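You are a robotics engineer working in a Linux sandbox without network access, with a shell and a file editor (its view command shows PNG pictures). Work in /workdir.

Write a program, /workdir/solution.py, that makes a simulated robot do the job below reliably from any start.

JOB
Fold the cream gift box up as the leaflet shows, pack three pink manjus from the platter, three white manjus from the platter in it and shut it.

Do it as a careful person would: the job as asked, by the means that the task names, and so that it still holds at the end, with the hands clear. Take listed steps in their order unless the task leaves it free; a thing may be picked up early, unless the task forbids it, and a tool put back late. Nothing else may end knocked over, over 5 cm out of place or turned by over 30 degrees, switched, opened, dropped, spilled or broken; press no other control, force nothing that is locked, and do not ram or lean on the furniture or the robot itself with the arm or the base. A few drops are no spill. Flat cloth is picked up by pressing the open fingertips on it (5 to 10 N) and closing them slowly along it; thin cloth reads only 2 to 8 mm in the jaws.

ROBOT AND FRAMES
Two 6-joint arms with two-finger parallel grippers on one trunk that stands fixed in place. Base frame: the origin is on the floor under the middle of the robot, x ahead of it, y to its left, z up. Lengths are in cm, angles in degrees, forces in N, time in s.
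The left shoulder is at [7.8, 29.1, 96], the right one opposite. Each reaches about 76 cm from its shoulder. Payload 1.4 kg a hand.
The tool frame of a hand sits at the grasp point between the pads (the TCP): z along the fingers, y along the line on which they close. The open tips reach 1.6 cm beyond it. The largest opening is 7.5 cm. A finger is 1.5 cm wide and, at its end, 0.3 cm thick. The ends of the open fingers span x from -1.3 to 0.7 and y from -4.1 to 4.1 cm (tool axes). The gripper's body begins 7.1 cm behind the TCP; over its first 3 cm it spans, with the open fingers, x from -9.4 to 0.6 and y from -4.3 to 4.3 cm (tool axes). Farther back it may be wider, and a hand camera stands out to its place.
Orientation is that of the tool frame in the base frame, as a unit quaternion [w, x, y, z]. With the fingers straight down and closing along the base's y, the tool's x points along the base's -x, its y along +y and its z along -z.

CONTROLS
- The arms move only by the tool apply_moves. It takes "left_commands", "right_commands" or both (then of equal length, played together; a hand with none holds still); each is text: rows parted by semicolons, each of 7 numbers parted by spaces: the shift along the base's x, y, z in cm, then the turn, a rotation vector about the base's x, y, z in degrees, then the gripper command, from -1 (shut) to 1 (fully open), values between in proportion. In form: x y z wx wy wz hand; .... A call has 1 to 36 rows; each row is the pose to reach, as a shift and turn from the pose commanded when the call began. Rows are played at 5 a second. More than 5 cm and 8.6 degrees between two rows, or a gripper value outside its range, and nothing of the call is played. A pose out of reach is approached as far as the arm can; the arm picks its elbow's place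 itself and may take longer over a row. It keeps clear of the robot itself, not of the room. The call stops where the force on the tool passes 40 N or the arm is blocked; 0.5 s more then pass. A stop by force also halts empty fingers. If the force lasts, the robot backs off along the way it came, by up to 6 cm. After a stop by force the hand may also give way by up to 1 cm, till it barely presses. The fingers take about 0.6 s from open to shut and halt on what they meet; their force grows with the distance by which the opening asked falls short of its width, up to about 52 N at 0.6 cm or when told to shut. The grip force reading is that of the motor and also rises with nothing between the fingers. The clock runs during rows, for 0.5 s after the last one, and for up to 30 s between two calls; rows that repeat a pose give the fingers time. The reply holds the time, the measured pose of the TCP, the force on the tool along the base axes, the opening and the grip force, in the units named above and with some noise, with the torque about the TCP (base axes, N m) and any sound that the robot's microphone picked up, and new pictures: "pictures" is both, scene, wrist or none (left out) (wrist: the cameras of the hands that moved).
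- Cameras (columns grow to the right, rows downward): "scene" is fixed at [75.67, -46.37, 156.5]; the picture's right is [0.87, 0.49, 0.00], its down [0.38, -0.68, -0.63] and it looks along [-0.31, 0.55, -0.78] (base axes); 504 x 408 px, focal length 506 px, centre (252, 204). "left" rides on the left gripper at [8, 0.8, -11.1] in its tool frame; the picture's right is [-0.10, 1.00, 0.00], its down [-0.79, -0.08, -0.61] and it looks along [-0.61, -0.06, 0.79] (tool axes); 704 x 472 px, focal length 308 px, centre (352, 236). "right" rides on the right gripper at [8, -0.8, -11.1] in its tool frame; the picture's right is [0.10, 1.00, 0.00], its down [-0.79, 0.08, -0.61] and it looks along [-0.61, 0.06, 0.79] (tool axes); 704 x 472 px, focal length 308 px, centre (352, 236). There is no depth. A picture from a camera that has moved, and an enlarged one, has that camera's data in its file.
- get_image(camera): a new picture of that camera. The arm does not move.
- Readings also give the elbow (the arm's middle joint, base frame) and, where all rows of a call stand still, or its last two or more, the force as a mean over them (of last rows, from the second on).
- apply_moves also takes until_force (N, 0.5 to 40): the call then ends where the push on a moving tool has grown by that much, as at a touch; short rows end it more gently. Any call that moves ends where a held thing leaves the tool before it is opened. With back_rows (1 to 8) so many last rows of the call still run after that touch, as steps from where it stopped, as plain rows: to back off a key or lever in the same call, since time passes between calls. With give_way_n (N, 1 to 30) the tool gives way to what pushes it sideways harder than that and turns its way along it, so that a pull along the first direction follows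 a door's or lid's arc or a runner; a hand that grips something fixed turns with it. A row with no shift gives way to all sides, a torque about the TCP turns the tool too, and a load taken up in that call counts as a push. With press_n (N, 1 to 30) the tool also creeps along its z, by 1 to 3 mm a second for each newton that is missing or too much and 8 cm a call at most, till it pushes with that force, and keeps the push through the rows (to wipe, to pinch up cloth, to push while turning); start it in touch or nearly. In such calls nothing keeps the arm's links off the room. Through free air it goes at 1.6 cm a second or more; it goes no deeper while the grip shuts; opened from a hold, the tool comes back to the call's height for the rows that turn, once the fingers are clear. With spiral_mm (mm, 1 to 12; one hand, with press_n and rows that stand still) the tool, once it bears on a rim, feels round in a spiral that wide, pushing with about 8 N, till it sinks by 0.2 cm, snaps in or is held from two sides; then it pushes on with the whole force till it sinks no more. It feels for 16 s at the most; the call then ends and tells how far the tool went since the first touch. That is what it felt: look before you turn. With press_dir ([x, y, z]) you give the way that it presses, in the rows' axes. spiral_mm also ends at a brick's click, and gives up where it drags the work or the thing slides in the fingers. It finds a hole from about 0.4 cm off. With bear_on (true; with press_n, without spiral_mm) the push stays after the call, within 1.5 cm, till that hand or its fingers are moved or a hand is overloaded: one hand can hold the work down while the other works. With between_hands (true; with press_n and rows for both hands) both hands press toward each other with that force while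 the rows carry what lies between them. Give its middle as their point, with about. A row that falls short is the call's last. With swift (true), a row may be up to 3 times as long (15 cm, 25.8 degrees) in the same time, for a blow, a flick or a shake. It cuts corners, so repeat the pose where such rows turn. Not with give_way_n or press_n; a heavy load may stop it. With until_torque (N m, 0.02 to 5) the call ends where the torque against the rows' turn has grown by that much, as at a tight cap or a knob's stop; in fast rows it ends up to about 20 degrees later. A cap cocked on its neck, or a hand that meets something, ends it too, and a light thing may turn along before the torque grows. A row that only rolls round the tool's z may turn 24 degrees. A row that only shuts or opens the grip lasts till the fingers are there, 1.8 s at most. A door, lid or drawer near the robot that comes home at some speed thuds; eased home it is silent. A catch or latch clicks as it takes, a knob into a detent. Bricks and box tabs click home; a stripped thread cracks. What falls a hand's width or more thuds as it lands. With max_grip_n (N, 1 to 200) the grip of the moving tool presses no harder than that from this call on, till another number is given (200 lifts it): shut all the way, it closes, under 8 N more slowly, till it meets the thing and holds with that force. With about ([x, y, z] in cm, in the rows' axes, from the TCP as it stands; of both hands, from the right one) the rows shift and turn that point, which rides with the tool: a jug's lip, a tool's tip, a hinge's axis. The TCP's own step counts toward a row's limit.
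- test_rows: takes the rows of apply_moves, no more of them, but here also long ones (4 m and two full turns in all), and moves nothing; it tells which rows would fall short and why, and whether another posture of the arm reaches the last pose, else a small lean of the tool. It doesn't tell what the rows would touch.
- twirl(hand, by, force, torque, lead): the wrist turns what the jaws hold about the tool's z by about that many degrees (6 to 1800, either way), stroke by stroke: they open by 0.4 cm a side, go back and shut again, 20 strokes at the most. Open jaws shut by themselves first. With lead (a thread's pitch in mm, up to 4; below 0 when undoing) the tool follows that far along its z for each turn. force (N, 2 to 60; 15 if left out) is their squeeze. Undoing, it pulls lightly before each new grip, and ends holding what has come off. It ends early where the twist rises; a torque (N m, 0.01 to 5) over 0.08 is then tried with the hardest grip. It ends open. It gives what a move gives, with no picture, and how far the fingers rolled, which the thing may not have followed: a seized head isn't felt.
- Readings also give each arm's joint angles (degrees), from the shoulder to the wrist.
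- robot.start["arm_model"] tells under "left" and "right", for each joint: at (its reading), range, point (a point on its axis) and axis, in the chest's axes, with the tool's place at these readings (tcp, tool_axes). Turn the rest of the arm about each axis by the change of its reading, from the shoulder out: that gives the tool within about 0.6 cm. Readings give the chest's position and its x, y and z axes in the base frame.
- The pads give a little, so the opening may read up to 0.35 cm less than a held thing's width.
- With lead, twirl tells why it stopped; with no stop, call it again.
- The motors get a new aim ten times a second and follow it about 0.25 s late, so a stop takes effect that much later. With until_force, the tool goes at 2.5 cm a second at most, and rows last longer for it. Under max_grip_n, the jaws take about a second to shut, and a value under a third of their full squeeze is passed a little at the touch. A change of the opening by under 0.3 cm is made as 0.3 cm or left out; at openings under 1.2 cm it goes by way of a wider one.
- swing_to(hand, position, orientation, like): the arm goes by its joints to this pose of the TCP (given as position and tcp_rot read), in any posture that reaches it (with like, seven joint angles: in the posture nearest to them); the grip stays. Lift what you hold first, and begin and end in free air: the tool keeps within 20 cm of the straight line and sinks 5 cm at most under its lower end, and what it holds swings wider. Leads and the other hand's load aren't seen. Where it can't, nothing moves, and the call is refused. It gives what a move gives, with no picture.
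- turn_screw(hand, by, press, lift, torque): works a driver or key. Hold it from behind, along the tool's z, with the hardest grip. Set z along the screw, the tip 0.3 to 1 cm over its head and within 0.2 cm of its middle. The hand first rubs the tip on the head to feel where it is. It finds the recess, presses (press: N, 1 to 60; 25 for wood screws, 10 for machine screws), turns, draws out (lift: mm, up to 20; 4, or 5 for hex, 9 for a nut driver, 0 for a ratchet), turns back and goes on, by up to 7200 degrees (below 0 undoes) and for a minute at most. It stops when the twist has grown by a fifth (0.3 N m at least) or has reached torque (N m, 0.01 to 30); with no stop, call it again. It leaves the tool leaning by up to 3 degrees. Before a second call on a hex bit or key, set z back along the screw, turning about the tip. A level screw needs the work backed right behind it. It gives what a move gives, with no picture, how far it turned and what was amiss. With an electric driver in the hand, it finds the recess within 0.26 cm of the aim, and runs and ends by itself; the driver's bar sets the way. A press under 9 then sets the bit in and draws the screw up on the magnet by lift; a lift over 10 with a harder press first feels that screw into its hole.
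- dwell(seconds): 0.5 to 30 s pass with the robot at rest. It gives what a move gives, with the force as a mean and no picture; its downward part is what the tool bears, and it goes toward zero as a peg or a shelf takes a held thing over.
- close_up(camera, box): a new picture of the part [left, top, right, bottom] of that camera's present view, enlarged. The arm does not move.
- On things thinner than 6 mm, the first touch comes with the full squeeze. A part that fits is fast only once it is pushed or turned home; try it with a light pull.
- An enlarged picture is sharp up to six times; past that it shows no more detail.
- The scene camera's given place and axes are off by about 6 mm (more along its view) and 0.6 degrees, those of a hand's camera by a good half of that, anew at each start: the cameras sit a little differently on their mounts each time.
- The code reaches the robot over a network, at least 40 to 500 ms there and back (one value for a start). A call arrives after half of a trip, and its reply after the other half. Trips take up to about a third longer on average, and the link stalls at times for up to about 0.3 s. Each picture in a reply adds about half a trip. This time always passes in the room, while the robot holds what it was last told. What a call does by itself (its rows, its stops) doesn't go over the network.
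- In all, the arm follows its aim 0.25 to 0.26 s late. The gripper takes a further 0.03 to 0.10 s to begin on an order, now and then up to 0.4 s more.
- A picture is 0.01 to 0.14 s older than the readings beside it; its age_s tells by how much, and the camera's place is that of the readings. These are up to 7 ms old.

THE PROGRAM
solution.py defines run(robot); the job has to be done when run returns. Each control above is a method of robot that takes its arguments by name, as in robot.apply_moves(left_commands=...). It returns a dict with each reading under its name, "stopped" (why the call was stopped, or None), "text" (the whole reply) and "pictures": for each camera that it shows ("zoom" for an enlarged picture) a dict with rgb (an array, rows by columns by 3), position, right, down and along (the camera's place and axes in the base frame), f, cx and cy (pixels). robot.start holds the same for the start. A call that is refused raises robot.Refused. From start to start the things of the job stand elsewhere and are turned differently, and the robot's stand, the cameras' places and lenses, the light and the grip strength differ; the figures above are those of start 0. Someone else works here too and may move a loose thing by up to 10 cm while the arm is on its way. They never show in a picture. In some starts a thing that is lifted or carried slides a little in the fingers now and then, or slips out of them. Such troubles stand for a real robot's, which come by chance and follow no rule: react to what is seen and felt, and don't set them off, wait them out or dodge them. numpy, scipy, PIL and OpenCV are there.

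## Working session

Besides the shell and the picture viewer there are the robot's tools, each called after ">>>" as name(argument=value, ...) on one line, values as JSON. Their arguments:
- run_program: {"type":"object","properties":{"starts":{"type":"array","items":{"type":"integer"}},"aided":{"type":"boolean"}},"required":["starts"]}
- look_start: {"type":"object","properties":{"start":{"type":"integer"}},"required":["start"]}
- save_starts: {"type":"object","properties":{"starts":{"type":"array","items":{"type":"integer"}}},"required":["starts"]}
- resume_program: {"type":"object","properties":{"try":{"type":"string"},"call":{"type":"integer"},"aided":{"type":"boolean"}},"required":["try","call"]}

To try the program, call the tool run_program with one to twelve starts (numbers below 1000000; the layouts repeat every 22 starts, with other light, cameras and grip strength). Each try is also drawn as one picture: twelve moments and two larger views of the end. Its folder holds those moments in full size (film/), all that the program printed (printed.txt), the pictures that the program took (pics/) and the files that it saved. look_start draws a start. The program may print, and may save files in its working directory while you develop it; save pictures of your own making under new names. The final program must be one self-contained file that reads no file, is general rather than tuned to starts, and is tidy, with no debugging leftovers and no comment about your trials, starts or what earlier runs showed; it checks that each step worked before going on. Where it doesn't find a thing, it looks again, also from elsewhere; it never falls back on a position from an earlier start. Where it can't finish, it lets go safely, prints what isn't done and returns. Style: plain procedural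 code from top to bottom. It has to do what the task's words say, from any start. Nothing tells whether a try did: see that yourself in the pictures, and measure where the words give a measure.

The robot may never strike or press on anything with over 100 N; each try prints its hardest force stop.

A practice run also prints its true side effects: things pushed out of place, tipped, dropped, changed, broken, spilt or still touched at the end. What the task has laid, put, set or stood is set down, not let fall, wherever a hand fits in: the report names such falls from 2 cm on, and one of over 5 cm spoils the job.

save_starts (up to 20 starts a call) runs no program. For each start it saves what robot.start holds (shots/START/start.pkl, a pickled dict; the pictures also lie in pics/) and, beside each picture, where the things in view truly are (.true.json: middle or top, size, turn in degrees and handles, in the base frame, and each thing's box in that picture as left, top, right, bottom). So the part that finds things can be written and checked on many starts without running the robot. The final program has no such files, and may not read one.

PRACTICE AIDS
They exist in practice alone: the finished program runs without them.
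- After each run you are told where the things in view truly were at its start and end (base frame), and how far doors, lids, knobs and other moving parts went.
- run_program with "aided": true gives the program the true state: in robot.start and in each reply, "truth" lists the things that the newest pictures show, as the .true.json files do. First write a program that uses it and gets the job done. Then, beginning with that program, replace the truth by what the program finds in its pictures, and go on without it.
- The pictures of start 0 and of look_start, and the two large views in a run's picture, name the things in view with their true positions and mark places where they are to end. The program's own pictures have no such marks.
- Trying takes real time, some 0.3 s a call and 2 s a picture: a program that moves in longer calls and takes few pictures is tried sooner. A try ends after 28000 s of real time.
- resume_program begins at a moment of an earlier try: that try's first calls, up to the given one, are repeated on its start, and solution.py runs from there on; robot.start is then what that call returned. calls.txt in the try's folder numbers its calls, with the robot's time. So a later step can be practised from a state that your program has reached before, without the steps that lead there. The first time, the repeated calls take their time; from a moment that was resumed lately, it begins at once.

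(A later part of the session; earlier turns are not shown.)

```bash
cd /workdir; wc -l src/*.py; cat mk.sh; cat src/5_fold.py
```

```text
  325 src/1_core.py
   87 src/2_box.py
  297 src/3_room.py
  614 src/4_see.py
  488 src/5_fold.py
  239 src/6_pack.py
 2050 total
#!/bin/bash
# ./mk.sh aided|seeing|final ["RESUME tuple"] [extra files]
cd /workdir; mode=$1; resume=${2:-None}; shift; shift
case $mode in
aided) ( cat src/[12356]*.py; echo 'SL=[SLOT,mirror(SLOT)]'; sed -e '/^from model/d' -e 's/project(/project0(/g' -e 's/SLOTS/SL/' dev/edge.py; cat dev/vis0.py dev/hooks.py dev/aided.py "$@"; echo "RESUME=$resume" ) > solution.py;;
seeing) ( cat src/[1-6]*.py dev/hooks.py dev/watch.py "$@"; echo "RESUME=$resume" ) > solution.py;;
final) cat src/[1-6]*.py | sed -e '/  #D$/d' -e 's/; show(.*  #S$//' > solution.py;;
esac
python3 -m py_compile solution.py


# ---------------------------------------------------------------- holding the box and working on it

def persist(what, done, step, creases, place=None, tries=5):
    """Repeat a step, each time a little differently, until a look at the box shows that it has worked."""
    for attempt in range(tries + 1):
        if done():
            return
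        if attempt == tries:
            raise Trouble('could not ' + what)
        if place:
            S['attempt'] = attempt
            place()
        S['attempt'] = attempt
        try:
            step()
        except Trouble as trouble:
            print('Trying to %s: %s' % (what, trouble))
            withdraw()
        S['attempt'] = 0
        look(*creases)


def angle(name):
    return S['angle'].get(name, 0.0)


def finger(R, toward, point, gap, push, **state):
    """A waypoint that puts the tip of one finger, the one that lies in the direction given, at a point."""
    return way(point - np.sign(R[:, 1] @ toward) * gap / 2 * R[:, 1], R, gap, push, **state)


def holds(spots, path, force, states=()):
    """Ways for a hand to press the card down at one of the spots while the path is played."""
    strongest = max((w['push'] * [1, 1, 0] for w in path if w['push'] is not None), key=np.linalg.norm)
    states = [w['angle'] for w, v in zip(path, path[1:] + [way()]) if w['angle'] != v['angle']] + list(states)
    moments = [way(push=-force * UP, **state) for state in states] + [way(push=-force * UP - 0.7 * strongest)]

    def helpers(h):
        options = []
        for (x, y, extra), pitch, side in product(spots, (-15, 0, 15, 25, 35, 45), range(-30, 31, 15)):
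            p = W(x, y, 0.3)
            for roll in range(-90, 91, 45):
                R = tool(h, p, pitch, side, roll)
                cost = extra + abs(pitch) / 60 + max(0, pitch - 25) / 15 + abs(side) / 40 + abs(roll) / 300
                path = [dict(w, p=p, R=R, gap=0.0) for w in moments] + [way(p - 2.5 * R[:, 2], R, 0.0)]
                options.append((cost, h, path, ('table',)))
        return options
    return helpers


def in_line(a, b):
    """The cost of holding beside the line of the working hand's push."""
    w = max((w for w in a['path'] if w['push'] is not None), key=lambda w: np.linalg.norm(w['push'][:2]))
    return abs(cross(w['p'] - b['path'][0]['p'], w['push'])[2]) / 22


def take_places(options, spots, what, force, extra=in_line, states=()):
    """Choose a path, hold the box down with the other hand and go to the path's beginning."""
    a, b = choose_pair(options, holds(spots, options[0][2], force, states), what, extra)
    h, w = b['hand'], b['path'][0]
    travel(h, w['p'] - 2.5 * w['R'][:, 2], w['R'], 0.0, confirm_box)
    S['holder'] = h
    move(speed=0.7, **{h: [way(w['p'] + 0.4 * UP), way(w['p'], push=w['push'])]})
    if pose(h)[0][2] > TABLE + 1.5:
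        raise Trouble('the holding hand has met something')
    travel(a['hand'], *[a['path'][0][key] for key in ('p', 'R', 'gap')])
    return a, b


def work(a, b, path, speed=1.0, hold=0, **options):
    """Play a path while the other hand presses and takes up most of the sideways force."""
    load = b['path'][0]['push']
    counter = [way(push=None if w['push'] is None else load - 0.7 * w['push'] * [1, 1, 0]) for w in path]
    for left in range(4, 0, -1):
        try:
            move(speed=speed, hold=hold, options=options, **{a['hand']: path, b['hand']: counter})
            break
        except Slip:
            show('slip')  #D
            if left == 1 or len(path) > 1:
                raise
    if np.linalg.norm(miss(a['hand'])) > 3:
        raise Trouble('the %s hand is held up' % a['hand'])


def trimmed(a, b, w):
    """Go to a waypoint, adding to the push what the hand's error shows to be missing."""
    h = a['hand']
    for _ in range(5):
        work(a, b, [dict(w, push=w['push'] + a.setdefault('trim', np.zeros(3)))], 0.6)
        T, O, P, A = chain(h, S['aim'][h])
        J = np.radians(cross(A, T + O @ TIP - P))
        trim = a['trim'] + 0.7 * np.linalg.solve(0.573 * J.T @ (GIVE[:, None] * J), miss(h))
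        a['trim'] = trim * min(1, 8 / max(np.linalg.norm(trim), 1e-6))
        if np.linalg.norm(miss(h)) < 0.45:
            break


def back_off(a, b, path):
    """Let the panel spring back along the given waypoints, and lift the hand."""
    path = [dict(w, push=np.zeros(3)) for w in path]
    work(a, b, path + [way(path[-1]['p'] + 3.5 * UP)])


def release(h):
    p, R = aim(h)
    move(speed=1.0, **{h: [way(push=np.zeros(3)), way(p - 2.5 * R[:, 2])]})
    S['holder'] = None


def leave(a, b):
    release(b['hand'])
    park(a['hand'], b['hand'])


# ---------------------------------------------------------------- moving the box

def side_grips():
    """Ways to take the box by a standing side."""
    options = []
    for h, (name, sx), y, camera, lean in product(HANDS, (('ls', -1), ('rs', 1)), (-4, 0, 3, 5.5), (-1, 1), (0, 0.3, 0.6)):
        if angle(name) > 60:
            R = leaning((0, lean, -1), (0, camera, 0))
            p = on_panel(name, sx * 13.2, y)[0]
            path = [way(p - 4 * R[:, 2], R, 4.0), way(p, R, 4.0), way(p, R, 0.0)]
            options.append((abs(y - 3) / 10 + 2 * lean, h, path, (name,)))
    return options


def base_presses():
    """Ways to drag the box with both open fingertips on its base."""
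    options = []
    for h, x, y, pitch, roll in product(HANDS, (-4, 0, 4), (-3, 3), (0, 15, 30, 45), (0, -45, 45)):
        p = W(x, y, 0.3)
        R = tool(h, p, pitch) if pitch else tool(h, p, 0, 0, roll)
        if not (pitch and roll):
            path = [way(p - 3 * R[:, 2], R, 7.0), way(p + 0.4 * UP, R, 7.0), way(p, R, 7.0, -9 * UP)]
            options.append((3 + pitch / 40 + abs(x) / 10, h, path, ('table',)))
    return options


def carry(goal):
    """Slide the box to another place and bearing."""
    o, B = now = S['box']
    spin = goal[1] @ B.T
    options, found = side_grips() + base_presses(), []
    for cost, h, path, touch in options:
        end = [dict(w, p=goal[0] + spin @ (w['p'] - o), R=spin @ w['R']) for w in path[::-1]]
        S['box'] = goal
        room = rate(h, end, touch)[0]
        S['box'] = now
        if room > 0:
            found.append((cost + max(0, 1.5 - room), h, path, touch))
    a = choose(found, 'move the box')
    h, path = a['hand'], a['path']
    end = [dict(w, p=goal[0] + spin @ (w['p'] - o), R=spin @ w['R']) for w in path[::-1]]
    travel(h, path[0]['p'], path[0]['R'], path[0]['gap'], confirm_box)
    move(speed=1.0, hold=3, options=dict(max_grip_n=200), **{h: path[1:]})
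    if end[0]['gap']:
        drag = dict(end[0], push=end[0]['push'] + 5 * unit(end[0]['p'] - path[-1]['p']))
        move(speed=1.0, spin=3, hold=1, **{h: [way(push=drag['push']), drag]}); show('dragged', [h])  #S
        end = [dict(w, p=w['p'] - miss(h) * [1, 1, 0]) for w in end]
    else:
        move(speed=1.0, spin=3, hold=1, **{h: dict(end[0], p=end[0]['p'] + 0.2 * UP)}); show('moved', [h])  #S
    place_box(goal)
    move(speed=1.0, **{h: [dict(end[1], push=np.zeros(3)), way(), way(), end[2]]})
    park(h)


def work_place(u, v, on_table=9.0, aside=1.3):
    """The box at its bearing and as near to the given place as the other things and the table's edge allow."""
    corners, (centre, axes, half) = corners_of((np.zeros(3), BEARING)) * [1, 1, 0], S['things']['platter']
    outline = np.concatenate(np.linspace(corners, np.roll(corners, -1, 0), 12))
    v, farthest = max(v, S['front'] + on_table), S['back'] - (corners @ BEARING)[:, 1].max()
    for left, back in sorted(product(np.arange(0, 16, 0.25), (0, 0.75, 1.5)), key=lambda d: d[0] + d[1] / 2):
        origin = BEARING @ [u - left, min(v + back, farthest), TABLE]
        if box_distance((origin + outline - centre) @ axes, half).min() > aside:
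            break
    return origin, BEARING


def bring(*place):
    """Get the box to a work place; where the work has failed twice, set it there more exactly."""
    def there():
        off = np.linalg.norm(S['box'][0] - work_place(*place)[0]), abs(rotvec(S['box'][1] @ BEARING.T)[2])
        return max(off[0] / 1.5, off[1] / 4) < next(limits, 1.0)

    limits = iter([0.4] * (S['attempt'] == 2))
    persist('move the box', there, lambda: carry(work_place(*place)), ())


# ---------------------------------------------------------------- folding

def brush(name, x, y, outward, states, camera, tilt, lift, squeeze, follow=0.0, lean=0.0):
    """Waypoints that raise a flat panel by the grip of one pad on its edge."""
    edge, P0 = on_panel(name, x, y)
    out = P0 @ [*outward, 0]
    along = cross(UP, out)
    R0 = frame(-UP - 0.07 * out + tilt * along, camera * along)
    path = [finger(R0, out, edge + d * out + (z - 0.15) * UP, 6.5, -down * UP - inward * out)
            for d, z, down, inward in ((1.2, 2.5, 0, 0), (1.1, 0.5, 0, 0), (0.9, 0, 2.5, 0), (0, 0, 2.5, squeeze))]
    for i, state in enumerate(states):
        edge, P = on_panel(name, x, y, **state)
        R = turn(follow * rotvec(P @ P0.T)) @ turn(lean * i / len(states) * along) @ R0
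        push = P @ [-squeeze * outward[0], -squeeze * outward[1], lift * min(1, (i + 1) / 3)]
        path.append(finger(R, out, edge - 0.15 * P[:, 2], 6.5, push, **state))
    return path + [way(path[-1]['p'] + 1.5 * out, R, 6.5, np.zeros(3), **state)]


def scoop(name, x, y, outward, states, forces, squeeze, camera, tilt, deep=1.5, gap=3.8):
    """Waypoints that push a raised panel over: with a pad behind its edge, past the upright with the tip on its face."""
    out, path = V(*outward, 0), []
    along = cross(UP, out)
    for state, force in zip(states, forces):
        edge, P = on_panel(name, x, y, **state)
        r, t = P @ [*outward, 0], P[:, 2]
        slope = np.degrees(np.arctan2(r @ UP, r @ out))
        lean = np.interp(slope, [35, 90], [0.2, 0.07])
        depth = np.interp(slope, [30, 70], [deep - 0.55, deep])
        point = edge - 0.15 * t - depth * (unit(UP + lean * out) if slope < 90 else r)
        point[2] = max(point[2], TABLE)
        push = force * t - np.interp(slope, [25, 70], [squeeze, 0]) * r
        R = frame(-UP - lean * out + tilt * along, camera * along)
        path.append(finger(R, out, point, np.interp(slope, [25, 75], [6.5, gap]), push, **state))
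    first = path[0]
    low = -1.5 * UP * (first['p'][2] < TABLE + 0.8)
    before = dict(first, p=first['p'] + 1.2 * out, push=low)
    above = dict(before, p=before['p'] + (deep + 2) * UP, push=np.zeros(3))
    return [above, before, dict(first, push=first['push'] * [1, 1, 0] + low)] + path


# Points on a panel's edge, its outward direction, places to hold the card, and the force that its crease takes.
FOLDS = {'ls': ([(-15.2, y) for y in range(-6, 7, 2)], (-1, 0), list(product((3, 6), (-5, -2.5, 0, 2.5, 5))), 3.8),
         'rs': ([(15.2, y) for y in range(-6, 7, 2)], (1, 0), list(product((-3, -6), (-5, -2.5, 0, 2.5, 5))), 3.8),
         'llw': ([(-13.95, y) for y in (19, 21, 23)], (-1, 0), list(product((2, 4.5, 7), (15.5, 17.5, 19.5))), 4.8),
         'rlw': ([(13.95, y) for y in (19, 21, 23)], (1, 0), list(product((-2, -4.5, -7), (15.5, 17.5, 19.5))), 4.8),
         'lf': ([(x, 31.35) for x in (-6, -3, 0, 3, 6)], (0, 1), list(product((-6, -3, 0, 3, 6), (17.5, 19))), 4.5)}


def fold_up(name, last):
    """Raise a side, a wing or the flap from the table and bend it to the given angle."""
    points, outward, spots, force = FOLDS[name]
    now, side = angle(name), name in ('ls', 'rs')
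    first = max(now, 10)
    angles = np.linspace(first, last, max(4, int(last - first) // 9))
    forces = force * np.interp(angles, [first, first + 13, max(100, first + 14), 162], [0.2, 0.8, 0.9, 1.6])
    if side:
        forces = forces + np.interp(angles, [128, 145], [0, 2.5]) if last > 100 else np.ones(len(angles))
    lift = force * (1, 1.15, 0.9, 1.3)[S['attempt'] % 4]
    touch = ('table', name) + (name[0] + 'fe', name[0] + 'be') * side
    options = []
    for h, point, camera, tilt in product(HANDS, points, (-1, 1), (0, -0.1, 0.1, -0.2, 0.2)):
        path = scoop(name, *point, outward, [{name: a} for a in angles], forces, 1.4 * force, camera, tilt)
        if now < 6:
            states = [{name: a} for a in range(5, 36, 5)]
            path = brush(name, *point, outward, states, camera, tilt, lift, 2.1 * max(lift, 4.5)) + path[1:]
        options.append((abs(tilt) * 10 + side * (abs(point[1]) / 12 + (SIDE[h] == outward[0])), h, path, touch))
    a, b = take_places(options, [(x, y, 0) for x, y in spots], 'fold the ' + TITLES[name], 19.0 + 3 * (S['attempt'] > 0))
    path = a['path']
    if now < 6:
        work(a, b, path[1:4], 0.6)
        work(a, b, path[4:11], 1.5, 12); show('up', [a['hand']])  #S
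        work(a, b, path[11:12])
        path = path[11:]
    work(a, b, path[1:3], 0.5)
    work(a, b, path[3:], hold=1); show('over', [a['hand']])  #S
    if last > 100:
        call('dwell', seconds=8)
    back_off(a, b, path[-2:len(path) * 4 // 9:-1])
    S['angle'][name] = 0.66 * (last - 10) if last > 100 else 85
    leave(a, b)


def fold_ear(name, last):
    """Pinch an ear from above, so far out that the fingers clear the side, and turn it round its upright crease."""
    sx, sy, wall = (1 if name[0] == 'r' else -1), (1 if name[1] == 'b' else -1), name[0] + 's'
    strokes, options = ([(0, last), (0, 105)] if angle(name) < 40 else [(0, last), (14, last)]), []
    leans = [(lean, lean) for lean in np.arange(-4, 5) * 0.15] + [(0.6, 0.3), (0.8, 0.4)]
    for h, camera, lean, upright, (ahead, end) in product(HANDS, (-1, 1), leans, (84, 87, 90), strokes):
        slant = np.arctan(lean[1]) + 0.74 * (camera == sy)
        out, path = np.clip(10.6 + 2.3 * np.tan(slant), 11, 12.6), []
        for a, s in zip(np.linspace(angle(name), end, 11), [min(angle(wall), upright)] + [upright] * 10):
            point = on_panel(name, sx * 12.9, sy * out, **{name: a, wall: s})[0]
            P = on_panel(name, 0, 0, **{name: max(a, angle(name) + ahead), wall: upright})[1]
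            R = P @ frame([-sx, sy * np.interp(a, [20, 150], lean), 0], [0, camera, 0])
            path.append(way(point, R, 0.0, np.zeros(3), **{name: a, wall: s}))
        sprung = min(path, key=lambda w: abs(w['angle'][name] - 0.62 * end))
        before, after = [[dict(w, p=w['p'] - back * w['R'][:, 2], gap=3.0) for back in (4, 0)] for w in (path[0], sprung)]
        cost = 2 * abs(lean[0]) + np.ptp(lean) + (upright - 84) / 8 + ahead / 20 + (3 if end < last else 9 * max(0, slant - 0.55))
        options.append((cost, h, before + path + after[::-1], (name, wall)))
    spots = [(-sx * x, -sy * y, max(0, abs(y) - 5) / 15) for x in (0, 5.5) for y in (-10.5, -4.5, 0, 4.5, 10.5)]
    spots += [(x, 17, 0.9) for x in (-6, 0, 6)]
    a, b = take_places(options, spots, 'fold the ' + TITLES[name], 12.0, lambda a, b: 0.0)
    path = a['path']
    work(a, b, path[1:2])
    work(a, b, path[2:3], hold=5, max_grip_n=25); show('pinch', [a['hand']])  #S
    work(a, b, path[3:-2], hold=1); show('over', [a['hand']])  #S
    call('dwell', seconds=7)
    work(a, b, [w for w in path[-3:1:-1] if w['angle'][name] >= path[-1]['angle'][name]]); show('back', [a['hand']])  #S
    work(a, b, path[-2:-1], hold=3)
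    work(a, b, path[-1:], max_grip_n=200)
    S['angle'].update(path[-1]['angle'])
    leave(a, b)


def set_crease(name, fold, last, least, most, place):
    """Fold a panel, further each time, until it stays at the least angle."""
    tried = []

    def step():
        short = least + 3 - angle(name) if tried and angle(name) > least - 14 else 0
        tried.append(min(most, (tried or [last])[-1] + short / 0.66))
        fold(name, tried[-1])

    persist('fold the ' + TITLES[name], lambda: angle(name) >= least, step, (name,), place)


def lift_front():
    """Raise the front strip a little by its side edge."""
    states = [dict(fw=a, wt=0.15 * a, iw=0.15 * a) for a in (1, 2.5, 5, 8, 12, 16, 20, 24, 28, 32)]
    options = []
    for h, sx, camera, follow in product(HANDS, (-1, 1), (-1, 1), (0, 0.3, 0.6)):
        path = brush('iw', sx * 9.72, -15.5, (sx, 0), states, camera, 0, 1.5, 9.0, follow, 10)
        path.append(dict(path[-1], p=path[-1]['p'] + 3 * UP))
        options.append(((SIDE[h] == sx) + 1 - follow, h, path, ('table', 'iw', 'wt', 'fw')))
    a, b = take_places(options, list(product((-4, -2, 0, 2, 4), (-6.5, -5, -3), [0])), 'lift the front', 23.0)
    work(a, b, a['path'][1:4], 0.6)
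    work(a, b, a['path'][4:-2], 1.5); show('up', [a['hand']])  #S
    call('dwell', seconds=4)
    work(a, b, a['path'][-2:])
    S['angle']['fw'] = 12
    leave(a, b)


def raise_front():
    """Raise the front wall, and crease the wall top by turning the pinched inner wall against it."""
    angles, total = np.linspace(angle('fw'), 78, 9), angle('wt') + angle('iw')
    states = [strip_at(a, total + np.interp(a, [angles[0], angles[0] + 30], [0, 12])) for a in angles]
    options = []
    for h, x, camera, tilt, low in product(HANDS, (-2.5, 0, 2.5), (-1, 1), (0, -0.15, 0.15), (8, 16, 26)):
        path = scoop('iw', x, -18.22, (0, -1), states, [1.7] * 9, 2.0, camera, tilt, 2.0, 6.5)
        G = frame([tilt, 1, 0], [camera, 0, 0])
        for fw, bend, force in [(76, 14, 0), (76, 14, 0), (60, 35, 4), (43, 58, 5), (low + 8, 80, 6), (low, 92, 6), (30, 60, 0)]:
            state = strip_at(fw, bend)
            point, P = on_panel('iw', x, -15.2, **state)
            push = on_panel('fw', 0, 0, **state)[1] @ [0, -force, -0.8 * force]
            path.append(way(point, P @ G, 3.0 * (len(path) == 12), push, **state))
        path += [dict(path[-1], gap=4.0), dict(path[-1], p=path[-1]['p'] - 4.5 * path[-1]['R'][:, 2], gap=4.0)]
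        options.append((abs(x) / 12 + abs(tilt) * 5 + abs(low - 16) / 30, h, path, ('table', 'iw', 'wt', 'fw')))
    spots = [(x, y, max(0, y) / 5) for x in (-6, -3, 0, 3, 6) for y in (-1, 1.5, 4)]
    a, b = take_places(options, spots, 'raise the front', 18.0)
    h, path = a['hand'], a['path']
    work(a, b, path[1:12]); show('over', [h])  #S
    work(a, b, path[12:13], 0.7)
    work(a, b, path[13:14], 3.0, 4, max_grip_n=200); show('pinch', [h])  #S
    work(a, b, path[14:18], hold=1); show('bent', [h])  #S
    call('dwell', seconds=7)
    for w in path[18:]:
        work(a, b, [w], hold=2)
    S['angle'].update(strip_at(26, 55))
    leave(a, b)


# The front wall's angle, the total bend of the wall top and the downward push, on the way over the ears and to the pinch.
ROLL = [(80, 88, 3), (84, 103, 4), (87, 118, 6), (89, 131, 8)]
CLOSE = [(90, 141, 11), (90, 148, 14), (90, 155, 17)]


def roll_paths():
    """Ways to push the front strip over the ears with one finger, to pinch it, and to tip the hand till its palm lies on it."""
    inward, options = V(0, 1, 0), []
    fw, total = angle('fw'), angle('wt') + angle('iw')
    states = [(fw - 12, total, 0)] + [(fw + f * max(0, 74 - fw), total + 12 * f, 2 * f) for f in np.linspace(0, 1, 4)]
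    states += [s for s in ROLL if s[1] > min(total + 15, 125)] + CLOSE
    for h, camera, tilt, lean in product(HANDS, (-1, 1), (0, 0.15, -0.15), (0.1, 0.2)):
        x, path = 3.8 * camera, []
        for fw, total, force in states:
            R = leaning((tilt * camera, lean * np.interp(total, [100, 150], [1, 0]), -1), (camera, 0, 0))
            state = strip_at(fw, total)
            point, P = on_panel('iw', x, -17.3, **state)
            point = point - 0.15 * P[:, 2] - np.interp(fw + total, [50, 85, 97, 163, 180], [1.1, 0.55, 0.3, 0.22, 0]) * inward
            wall = on_panel('fw', x, -12.75, **state)[0] - 0.15 * inward
            span = abs((point - wall) @ R[:, 1]) + np.interp(fw + total, [187, 205, 220], [1.7, 0.7, 0.2])
            push = force * P[:, 2] * ([1, 1, 1] if force < 2.5 else UP) if force < 10 else -force * UP
            path.append(finger(R, inward, point, min(span, 7.5) * (fw + total > 110), push, **state))
        shut = [way(W(x, -7.25, 2.3), R, 0.0, np.zeros(3), **strip_at(90, 180))
                for R in (R, leaning((0.53 * camera, 0, -1), (camera, 0, 0)))]
        path = [dict(path[0], p=path[0]['p'] + 3 * UP)] + path + shut
        options.append((abs(tilt) * 5 + (0.2 - lean) * 3, h, path, ('iw', 'wt', 'fw', 'rfe', 'lfe', 'base', 'palm')))
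    return options


def press_home(h, force, lever):
    """Bear on the wall top with the palm, tipping the hand on so that the fingers take none of the load."""
    T, O = true_chain(h, led(h, S['aim'][h], -force * UP, PALM))[:2]
    spin = turn(lever * O[:, 1])
    with suppress(Stop):
        move(speed=1.1, **{h: way(T + O @ PALM + spin @ O @ (TIP - PALM), spin @ O)}); show('down', [h])  #S
        call('dwell', seconds=2); show('dwell', [h])  #S


def roll_front():
    """Roll the front strip over the ears, pinch it and press it down till its tabs click into the base."""
    spots = [(x, y, max(0, y - 2) / 5) for x in (-6, -3, 0, 3, 6) for y in (2, 4, 5.5)]
    swing = [strip_at(93, total) for total in range(60, 130, 10)]
    a, b = take_places(roll_paths(), spots, 'roll the front', 16.0, lambda a, b: 0.0, swing)
    h, path, S['clicks'] = a['hand'], a['path'], 0
    work(a, b, path[1:6]); show('raised', [h])  #S
    for w in path[6:-5]:
        trimmed(a, b, w); show('roll %d' % sum(w['angle'].values()), [h])  #S
    for w in path[-5:-2]:
        if pose(h)[0][2] > TABLE + 2.85:
            work(a, b, [dict(w, gap=0.0)], 0.6, 1, max_grip_n=12); show('close', [h])  #S
    for grip, force, lever in ((10, 22, 8), (10, 27, 8), (10, 31, 8), (10, 31, 14), (16, 31, 14)):
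        work(a, b, [dict(path[-2], push=-6 * UP)], hold=4, max_grip_n=200); show('pinch', [h])  #S
        if S['reply'][h + '_finger_gap'] < 1.15 and 1.2 < pose(h)[0][2] - TABLE < 3.2:
            work(a, b, path[-1:], hold=1, max_grip_n=grip); show('tipped', [h])  #S
            press_home(h, force, lever)
            if S['clicks'] >= 2:
                break
            work(a, b, path[-1:]); show('relaxed', [h])  #S
        work(a, b, [dict(path[-2], push=-np.clip(14 * miss(h)[2] * -1, -14, 18) * UP)], hold=3, max_grip_n=5); show('seat', [h])  #S
    else:
        work(a, b, [dict(path[-2], gap=7.5)], hold=5)
        raise Trouble('the tabs do not click')
    S['angle'].update(fw=90, wt=80, iw=100, rs=90, ls=90, rfe=90, lfe=90)
    withdraw()


def tilt_tray(last):
    """Crease the back wall by tipping the tray over it while the lid lies on the table."""
    states = [dict(base=a, bw=a) for a in np.linspace(0, last, 6)]
    options = []
    for h, sx, y, lean, flip in product(HANDS, (-1, 1), (-3, 0, 3), (0, 0.2, 0.4, 0.6, 0.8), (-1, 1)):
        name, toward = 'ls' if sx < 0 else 'rs', unit([-sx, lean, 0])
        G = frame(toward, flip * cross(UP, toward))
        places = [on_panel(name, sx * 12.6, y, **state) for state in states]
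        path = [way(p, P @ G, 0.0, -3 * UP * (i > 0), **states[i]) for i, (p, P) in enumerate(places)]
        opened = [dict(path[0], p=path[0]['p'] - back * path[0]['R'][:, 2], gap=4.0) for back in (5, 0)]
        options.append((abs(y) / 6 + abs(lean - 0.4), h, opened + path, (name,)))
    a = choose(options, 'crease the back wall')
    h, path = a['hand'], a['path']
    travel(h, path[0]['p'], path[0]['R'], 4.0, confirm_box)
    move(speed=1.0, hold=3, options=dict(max_grip_n=200), **{h: path[1:3]})
    move(speed=1.0, spin=3, **{h: path[3:]})
    call('dwell', seconds=6)
    move(speed=1.0, spin=3, hold=1, **{h: path[-2:1:-1]})
    move(speed=1.0, **{h: [path[1], way(), way(), path[0]]})
    S['angle']['bw'] = 0.42 * last
    park(h)


def raise_a_side():
    """Raise whichever side can be reached where the blank lies, so that there is something to carry it by."""
    for name in ('rs', 'ls') if S['attempt'] % 2 else ('ls', 'rs'):
        with suppress(NoRoom):
            return fold_up(name, 147)
    carry(work_place(17, 36))


def fold_tray():
    """Steps 2 to 6 of the leaflet: the sides, the ears and the double front wall."""
    def straighten():
        bring(22, 39, 16)
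        for name in tops:
            persist('straighten the ' + TITLES[name], lambda: angle(name) > min(tops[name] - 4, 80),
                    lambda: fold_up(name, 94), (name,), tries=3)

    tops = {}
    persist('raise a side', lambda: max(angle('ls'), angle('rs')) > 60, raise_a_side, ('ls', 'rs'), tries=7)
    for name in ('ls', 'rs'):
        set_crease(name, fold_up, 147, 78, 152, lambda: bring(17, 36, 9, 3))
        tops[name] = angle(name)
    for name, last in (('lbe', 154), ('rbe', 154), ('rfe', 150)):
        set_crease(name, fold_ear, last, 84, 166, lambda: bring(16.5, 35.5))
    set_crease('lfe', fold_ear, 150, 84, 166, lambda: bring(22, 39, 16))
    persist('raise the front wall', lambda: angle('fw') > 12 and angle('wt') + angle('iw') > 30,
            lambda: raise_front() if angle('fw') > 6 else lift_front(), ('fw', 'wt'), straighten)
    persist('lock the front wall', lambda: angle('fw') > 82 and S['clicks'] >= 2, roll_front, ('fw', 'wt', 'iw'), straighten)


def fold_lid():
    """Steps 7 and 8 of the leaflet: the back wall, the wings and the tuck flap."""
    for name, *angles in (('lf', 113, 58, 120), ('rlw', 151, 88, 164), ('llw', 151, 88, 164)):
        set_crease(name, fold_up, *angles, lambda: bring(9.5, 28, 7))
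    persist('raise the back wall', lambda: angle('bw') > 15, lambda: tilt_tray(60), ('bw',), lambda: bring(20, 32))
```

```bash
cd /workdir; cat src/1_core.py
```

```text
"""Fold a mailer gift box from its flat blank, pack six manjus in it and shut it.

Lengths are in cm, angles in degrees and forces in N. The box frame has its origin on the table
under the middle of the base panel, with x to the box's right and y from its front to its lid.
"""
import re
from contextlib import suppress
from functools import lru_cache
from itertools import product

import numpy as np
import cv2
from scipy.ndimage import map_coordinates
from scipy.optimize import least_squares
from scipy.spatial.distance import cdist
from scipy.spatial.transform import Rotation

HANDS = ('left', 'right')
OTHER = {'left': 'right', 'right': 'left'}
SIDE = {'left': 1, 'right': -1}
TABLE = 72.0
JOINTS = [0, 1, 3, 4, 5, 6]
CHEST = np.array([0.0, 0.0, 96.0])
LAG = np.array([0.33, 0.8, 0.45, 0.35, 0.45, 0.3])
GIVE = np.degrees(1 / np.array([80.0, 80.0, 80.0, 10.0, 10.0, 10.0]))
MASSES = np.triu(np.ones((6, 6)))[:, 1:] * [0.137, 0.098, 0.044, 0.039, 0.088]
MASS_PLACES = (np.eye(6)[1:] + np.eye(6)[[2, 3, 3, 4, 5]]) / 2
TIP = np.array([0.0, 0.0, 1.6])
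PALM = np.array([-9.0, 0.0, -7.1])
UP = np.array([0.0, 0.0, 1.0])
SKEW = np.cross(np.eye(3), np.eye(3)[:, None]).reshape(3, 9)
BEARING = np.array([[1, 1, 0], [-1, 1, 0], [0, 0, 2 ** 0.5]]) / 2 ** 0.5  # the box's axes when both arms reach it best
S = {}  # all that is known of the robot and the things on the table


class Trouble(Exception):
    """A step that could not be done."""


class NoRoom(Trouble):
    """The arms cannot get at the work where it lies."""


class Stop(Trouble):
    """The robot has ended a move before its last row."""


class Slip(Stop):
    """What lay between the fingers has left them."""


# ---------------------------------------------------------------- geometry

def unit(v):
    v = np.array(v, float)
    return v / np.sqrt(dot(v, v))[..., None]


def dot(a, b):
    return (a * b).sum(-1)


def cross(a, b):
    return apply(skew(a), b)


def skew(v):
    return (v @ SKEW).reshape(*v.shape[:-1], 3, 3)


def apply(R, v):
    return (R @ np.asarray(v, float)[..., None])[..., 0]


def turn(v):
    """Rotation matrices of rotation vectors in degrees."""
    v = np.radians(v)
    K, a = skew(v), np.sqrt(dot(v, v) + 1e-16)[..., None, None]
    return np.eye(3) + np.sin(a) / a * K + 2 * (np.sin(a / 2) / a) ** 2 * K @ K


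def rotvec(R):
    v = np.array([R[2, 1] - R[1, 2], R[0, 2] - R[2, 0], R[1, 0] - R[0, 1]]) / 2
    sine, cosine = np.sqrt(v @ v), (R[0, 0] + R[1, 1] + R[2, 2] - 1) / 2
    if cosine < -0.9:
        return np.degrees(Rotation.from_matrix(R).as_rotvec())
    return np.degrees(v * np.arctan2(sine, cosine) / max(sine, 1e-15))


def frame(z, x):
    """Tool axes from the fingers' direction and a hint for its x axis."""
    z = unit(z)
    x = unit(x - z * dot(z, x)[..., None])
    return np.stack([x, cross(z, x), z + 0 * x], -1)


# ---------------------------------------------------------------- arm model

def chain(h, q):
    """Nominal TCP, tool axes, joint points and joint axes at one or many sets of angles."""
    m = S['arm'][h]
    R = turn(m['axis'] * (q - m['at'])[..., None])
    for j in range(1, 6):
        R[..., j, :, :] = R[..., j - 1, :, :] @ R[..., j, :, :]
    links = apply(R, np.diff(m['point'], axis=0, append=[m['tcp']]))
    ends = CHEST + m['point'][0] + np.cumsum(links, -2)
    return ends[..., 5, :], R[..., 5, :, :] @ m['axes'], ends - links, apply(R, m['axis'])


def gravity_torques(O, P, A):
    centres = MASS_PLACES @ P
    centres[..., 4, :] += 4 * O[..., 2]
    return cross(A, MASSES @ centres - MASSES.sum(1)[:, None] * P)[..., 2] * -1


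def true_chain(h, q, cal=None):
    """As chain, with the joint offsets, the sag and the mounting found by calibration."""
    c = S['cal'][h] if cal is None else cal
    T, O, P, A = chain(h, q + c[0:6] + c[6:12] * gravity_torques(*chain(h, q)[1:]))
    R, pivot = turn(c[12:15]), np.array([40.0, 15.0, 72.0])
    shift = pivot + c[15:18] - R @ pivot
    return (T + O @ c[18:21]) @ R.T + shift, R @ O, P @ R.T + shift, A @ R.T


def solve(h, p, R, q, model=true_chain, rounds=40):
    """Joint angles for a TCP pose, and how far they fall short of it."""
    lo, hi = S['arm'][h]['range']
    for _ in range(rounds):
        T, O, P, A = model(h, q)
        e = np.r_[p - T, 20 * np.radians(rotvec(R @ O.T))]
        if np.abs(e).max() < 0.005:
            break
        J = np.r_[cross(A, T - P).T, 20 * A.T]
        d = np.degrees(np.linalg.solve(J.T @ J + 0.3 * np.eye(6), J.T @ e))
        q = np.clip(q + d * min(1, 25 / np.abs(d).max()), lo + 1.5, hi - 1.5)
    return q, np.abs(e).max()


def joints(h):
    """Measured joint angles, with the play of the first joint taken off."""
    q = np.array(S['reply'][h + '_joint angles'])[JOINTS]
    q[0] -= 0.16 * np.tanh((S['sent'][h][0] - q[0]) / 0.1)
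    return q


def pose(h):
    """Where the middle between the fingertips truly is, and the tool's axes."""
    T, O = true_chain(h, joints(h))[:2]
    return T + O @ TIP, O


# ---------------------------------------------------------------- motion

def begin(robot):
    S.update(robot=robot, reply=robot.start, arm={}, cal={}, mount={}, sent={}, command={}, aim={}, grip={},
             lag={}, push={}, things={}, manjus=[], angle={}, attempt=0, clicks=0, slack=1.2, holder=None,
             unsure=set(), dice=np.random.default_rng(1))
    for h in HANDS:
        m = robot.start['arm_model'][h]
        part = {k: np.array(m[k], float)[JOINTS] for k in ('at', 'point', 'axis', 'range')}
        S['arm'][h] = dict(at=part['at'], point=part['point'], axis=unit(part['axis']),
                           range=part['range'].T, tcp=np.array(m['tcp']),
                           axes=Rotation.from_matrix(np.array(m['tool_axes']).T).as_matrix())
        S['cal'][h] = CAL_MEAN.copy()
        S['grip'][h] = 7.5
        restart(h)


def restart(h, measured=None):
    """Take the measured pose as the commanded one, as the robot does at a stop."""
    S['sent'][h] = np.array(S['reply'][h + '_joint angles'])[JOINTS] if measured is None else measured
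    S['command'][h] = chain(h, S['sent'][h])[:2]
    S['aim'][h] = S['sent'][h].copy()
    S['lag'][h], S['push'][h] = np.zeros(6), np.zeros(3)


def reset_command(h):
    """A stop leaves the commanded pose known only roughly; in free air, tell the robot what it is to be."""
    if h in S['unsure'] or np.linalg.norm(miss(h)) > 1.5:
        S['unsure'].discard(h)
        print('   off', h, miss(h))  #D
        p, R = S['command'][h]
        call('swing_to', hand=h, position=p.tolist(), orientation=np.roll(Rotation.from_matrix(R).as_quat(), 1).tolist(),
             like=list(S['reply'][h + '_joint angles']))
        print('   reset', h, miss(h))  #D


def call(name, **arguments):
    try:
        reply = getattr(S['robot'], name)(**arguments)
    except S['robot'].Refused as refusal:
        raise Trouble('%s was refused: %s' % (name, refusal))
    if 'left_position' in reply:
        S['reply'] = reply
    S['clicks'] += sum(heard.count('click') for heard in re.findall(r'heard.*', reply['text']))
    return reply


def aim(h):
    """The fingertip pose that the hand was last sent to."""
    T, O = true_chain(h, S['aim'][h])[:2]
    return T + O @ TIP, O


def way(p=None, R=None, gap=None, push=None, **angle):
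    """A waypoint: fingertip place, tool axes, opening and a force to exert. None keeps the last."""
    return dict(p=None if p is None else np.array(p, float), R=R, gap=gap, push=push, angle=angle)


def plan(paths, speed=3.0, spin=6.0):
    """Rows of joint angles, opening and force that lead through the waypoints of each hand."""
    rows = {h: [] for h in paths}
    last = {h: (*aim(h), S['grip'][h], S['push'][h], S['aim'][h]) for h in paths}
    for i in range(max(len(v) for v in paths.values())):
        goal, n = {}, 1
        for h, path in paths.items():
            w = path[i] if i < len(path) else way()
            goal[h] = [old if w[k] is None else w[k] for k, old in zip(('p', 'R', 'gap', 'push'), last[h])]
            n = max(n, np.linalg.norm(goal[h][0] - last[h][0]) / speed,
                    np.linalg.norm(rotvec(goal[h][1] @ last[h][1].T)) / spin,
                    np.linalg.norm(np.subtract(goal[h][3], last[h][3])) / 2.0)
        n = int(np.ceil(n - 1e-3))
        for h in paths:
            p0, R0, gap0, push0, q = last[h]
            p1, R1, gap1, push1 = goal[h]
            for f in np.arange(1, n + 1) / n:
                R = turn(f * rotvec(R1 @ R0.T)) @ R0
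                q, short = solve(h, p0 + f * (p1 - p0) - R @ TIP, R, q)
                if short > 0.3:
                    raise Trouble('the %s hand cannot reach %s' % (h, np.round(p1, 1)))
                rows[h].append((q, gap0 + f * (gap1 - gap0), push0 + f * (np.array(push1) - push0)))
            last[h] = (p1, R1, gap1, np.array(push1, float), q)
    return rows


def led(h, q, push, point=TIP):
    """The joint angles to ask for so that the soft joints, at q, exert a force with a point of the hand."""
    T, O, P, A = chain(h, q)
    lo, hi = S['arm'][h]['range']
    torque = apply(cross(A, (T + O @ point)[..., None, :] - P), push) / 100
    return np.clip(q + torque * (GIVE + S['cal'][h][6:12]), lo + 1.1, hi - 1.1)


def asked(rows):
    """What to ask for in each row: the joints are led by their friction and force, in steps that a row allows."""
    last = {h: {key: S[key][h] for key in ('aim', 'lag', 'command')} for h in rows}
    for row in zip(*rows.values()):
        goal = {}
        for h, (q, gap, push) in zip(rows, row):
            lag = np.clip(last[h]['lag'] + 4 * (q - last[h]['aim']), -LAG, LAG)
            sent = led(h, q, push) + lag
            goal[h] = dict(sent=sent, aim=q, lag=lag, grip=gap, push=push, command=chain(h, sent)[:2])
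        steps = {h: between(last[h]['command'], goal[h]['command']) for h in rows}
        n = int(max(max(np.linalg.norm(shift) / 4.8, np.linalg.norm(spin) / 8.3) for shift, spin in steps.values())) + 1
        for f in np.arange(1, n + 1) / n:
            yield {h: dict(goal[h], command=(last[h]['command'][0] + f * shift, turn(f * spin) @ last[h]['command'][1]))
                   for h, (shift, spin) in steps.items()}
        last = goal


def between(start, end):
    """The shift and the turn from one pose to another."""
    return end[0] - start[0], rotvec(end[1] @ start[1].T)


def play(rows, hold=0, **options):
    """Send planned rows, and keep track of what the robot takes as commanded."""
    waiting = list(asked({h: r + r[-1:] * hold for h, r in rows.items()}))
    while waiting:
        batch, commands = waiting[:36], {}
        for h in rows:
            lines = [np.r_[(*between(S['command'][h], row[h]['command']), np.clip(row[h]['grip'] / 3.75 - 1, -1, 1))] for row in batch]
            commands[h + '_commands'] = '; '.join(' '.join('%.3f' % v for v in line) for line in lines)
        lagging = {h: np.array(S['reply'][h + '_joint angles'])[JOINTS] - S['aim'][h] for h in rows}
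        aims = [dict(S['aim'])] * 3 + [{h: row[h]['aim'] for h in rows} for row in batch]
        reply = call('apply_moves', pictures='none', **commands, **options)
        short = re.search(r'out of reach[^:]*: rows? (\d+).*?short by ([\d.]+) cm and ([\d.]+)', reply['text'])
        slip = re.search(r'row (\d+).*held thing left', reply['stopped'] or '')
        played = int((slip or short).group(1)) if slip or short else len(batch)
        for h in rows:
            for key, value in batch[played - 1][h].items():
                S[key][h] = value
        for h in HANDS if reply['stopped'] else ():
            restart(h, aims[played][h] + lagging[h] if slip and h in rows else None)
        S['unsure'].update(HANDS if reply['stopped'] else rows if short else ())
        if slip:
            raise Slip('what was held has left the fingers')
        if reply['stopped'] or (short and float(short.group(2)) + float(short.group(3)) / 5 > S['slack']):
            raise Stop('the move ended early: %s' % (reply['stopped'] or 'out of reach'))
        waiting = waiting[played:]


def move(speed=3.0, spin=6.0, hold=0, options=None, **paths):
    """Lead one hand or both through waypoints, at so many cm and degrees a row."""
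    paths = {h: w if isinstance(w, list) else [w] for h, w in paths.items()}
    if paths:
        play(plan(paths, speed, spin), hold, **(options or {}))


def miss(h):
    """How far the fingertips are from where they were sent."""
    return aim(h)[0] - pose(h)[0]


def settle(h, within=0.25):
    """Take out what friction has left of a free hand's error."""
    p, R = aim(h)
    for _ in range(3):
        error = p - pose(h)[0]
        if np.linalg.norm(error) < within or np.linalg.norm(error) > 1.5:
            return
        move(hold=1, **{h: way(aim(h)[0] + 0.7 * error, R)})


# ---------------------------------------------------------------- calibration
# joint offsets, sag per N m, base turn and shift, tool shift, camera turn and shift
CAL_MEAN = np.r_[np.zeros(6), 0, 0.05, 0.03, 0.52, 0.6, 0, 0, -0.9, 0, 0, 0, 0.3, np.zeros(9)]
CAL_SPREAD = np.r_[1, 1, 1, 1.5, 1.5, 4, 1e-3, 0.02, 0.04, 0.1, 0.3, 1e-3, [0.6] * 3, [0.8] * 3, [0.1] * 3, [0.35] * 3, [0.35] * 3]


def camera_pose(h, q, cal=None):
    c = S['cal'][h] if cal is None else cal
    T, O = true_chain(h, q, c)[:2]
    R, t = S['mount'][h]
    return O @ turn(c[21:24]) @ R, T + O @ (t + c[24:27])
```

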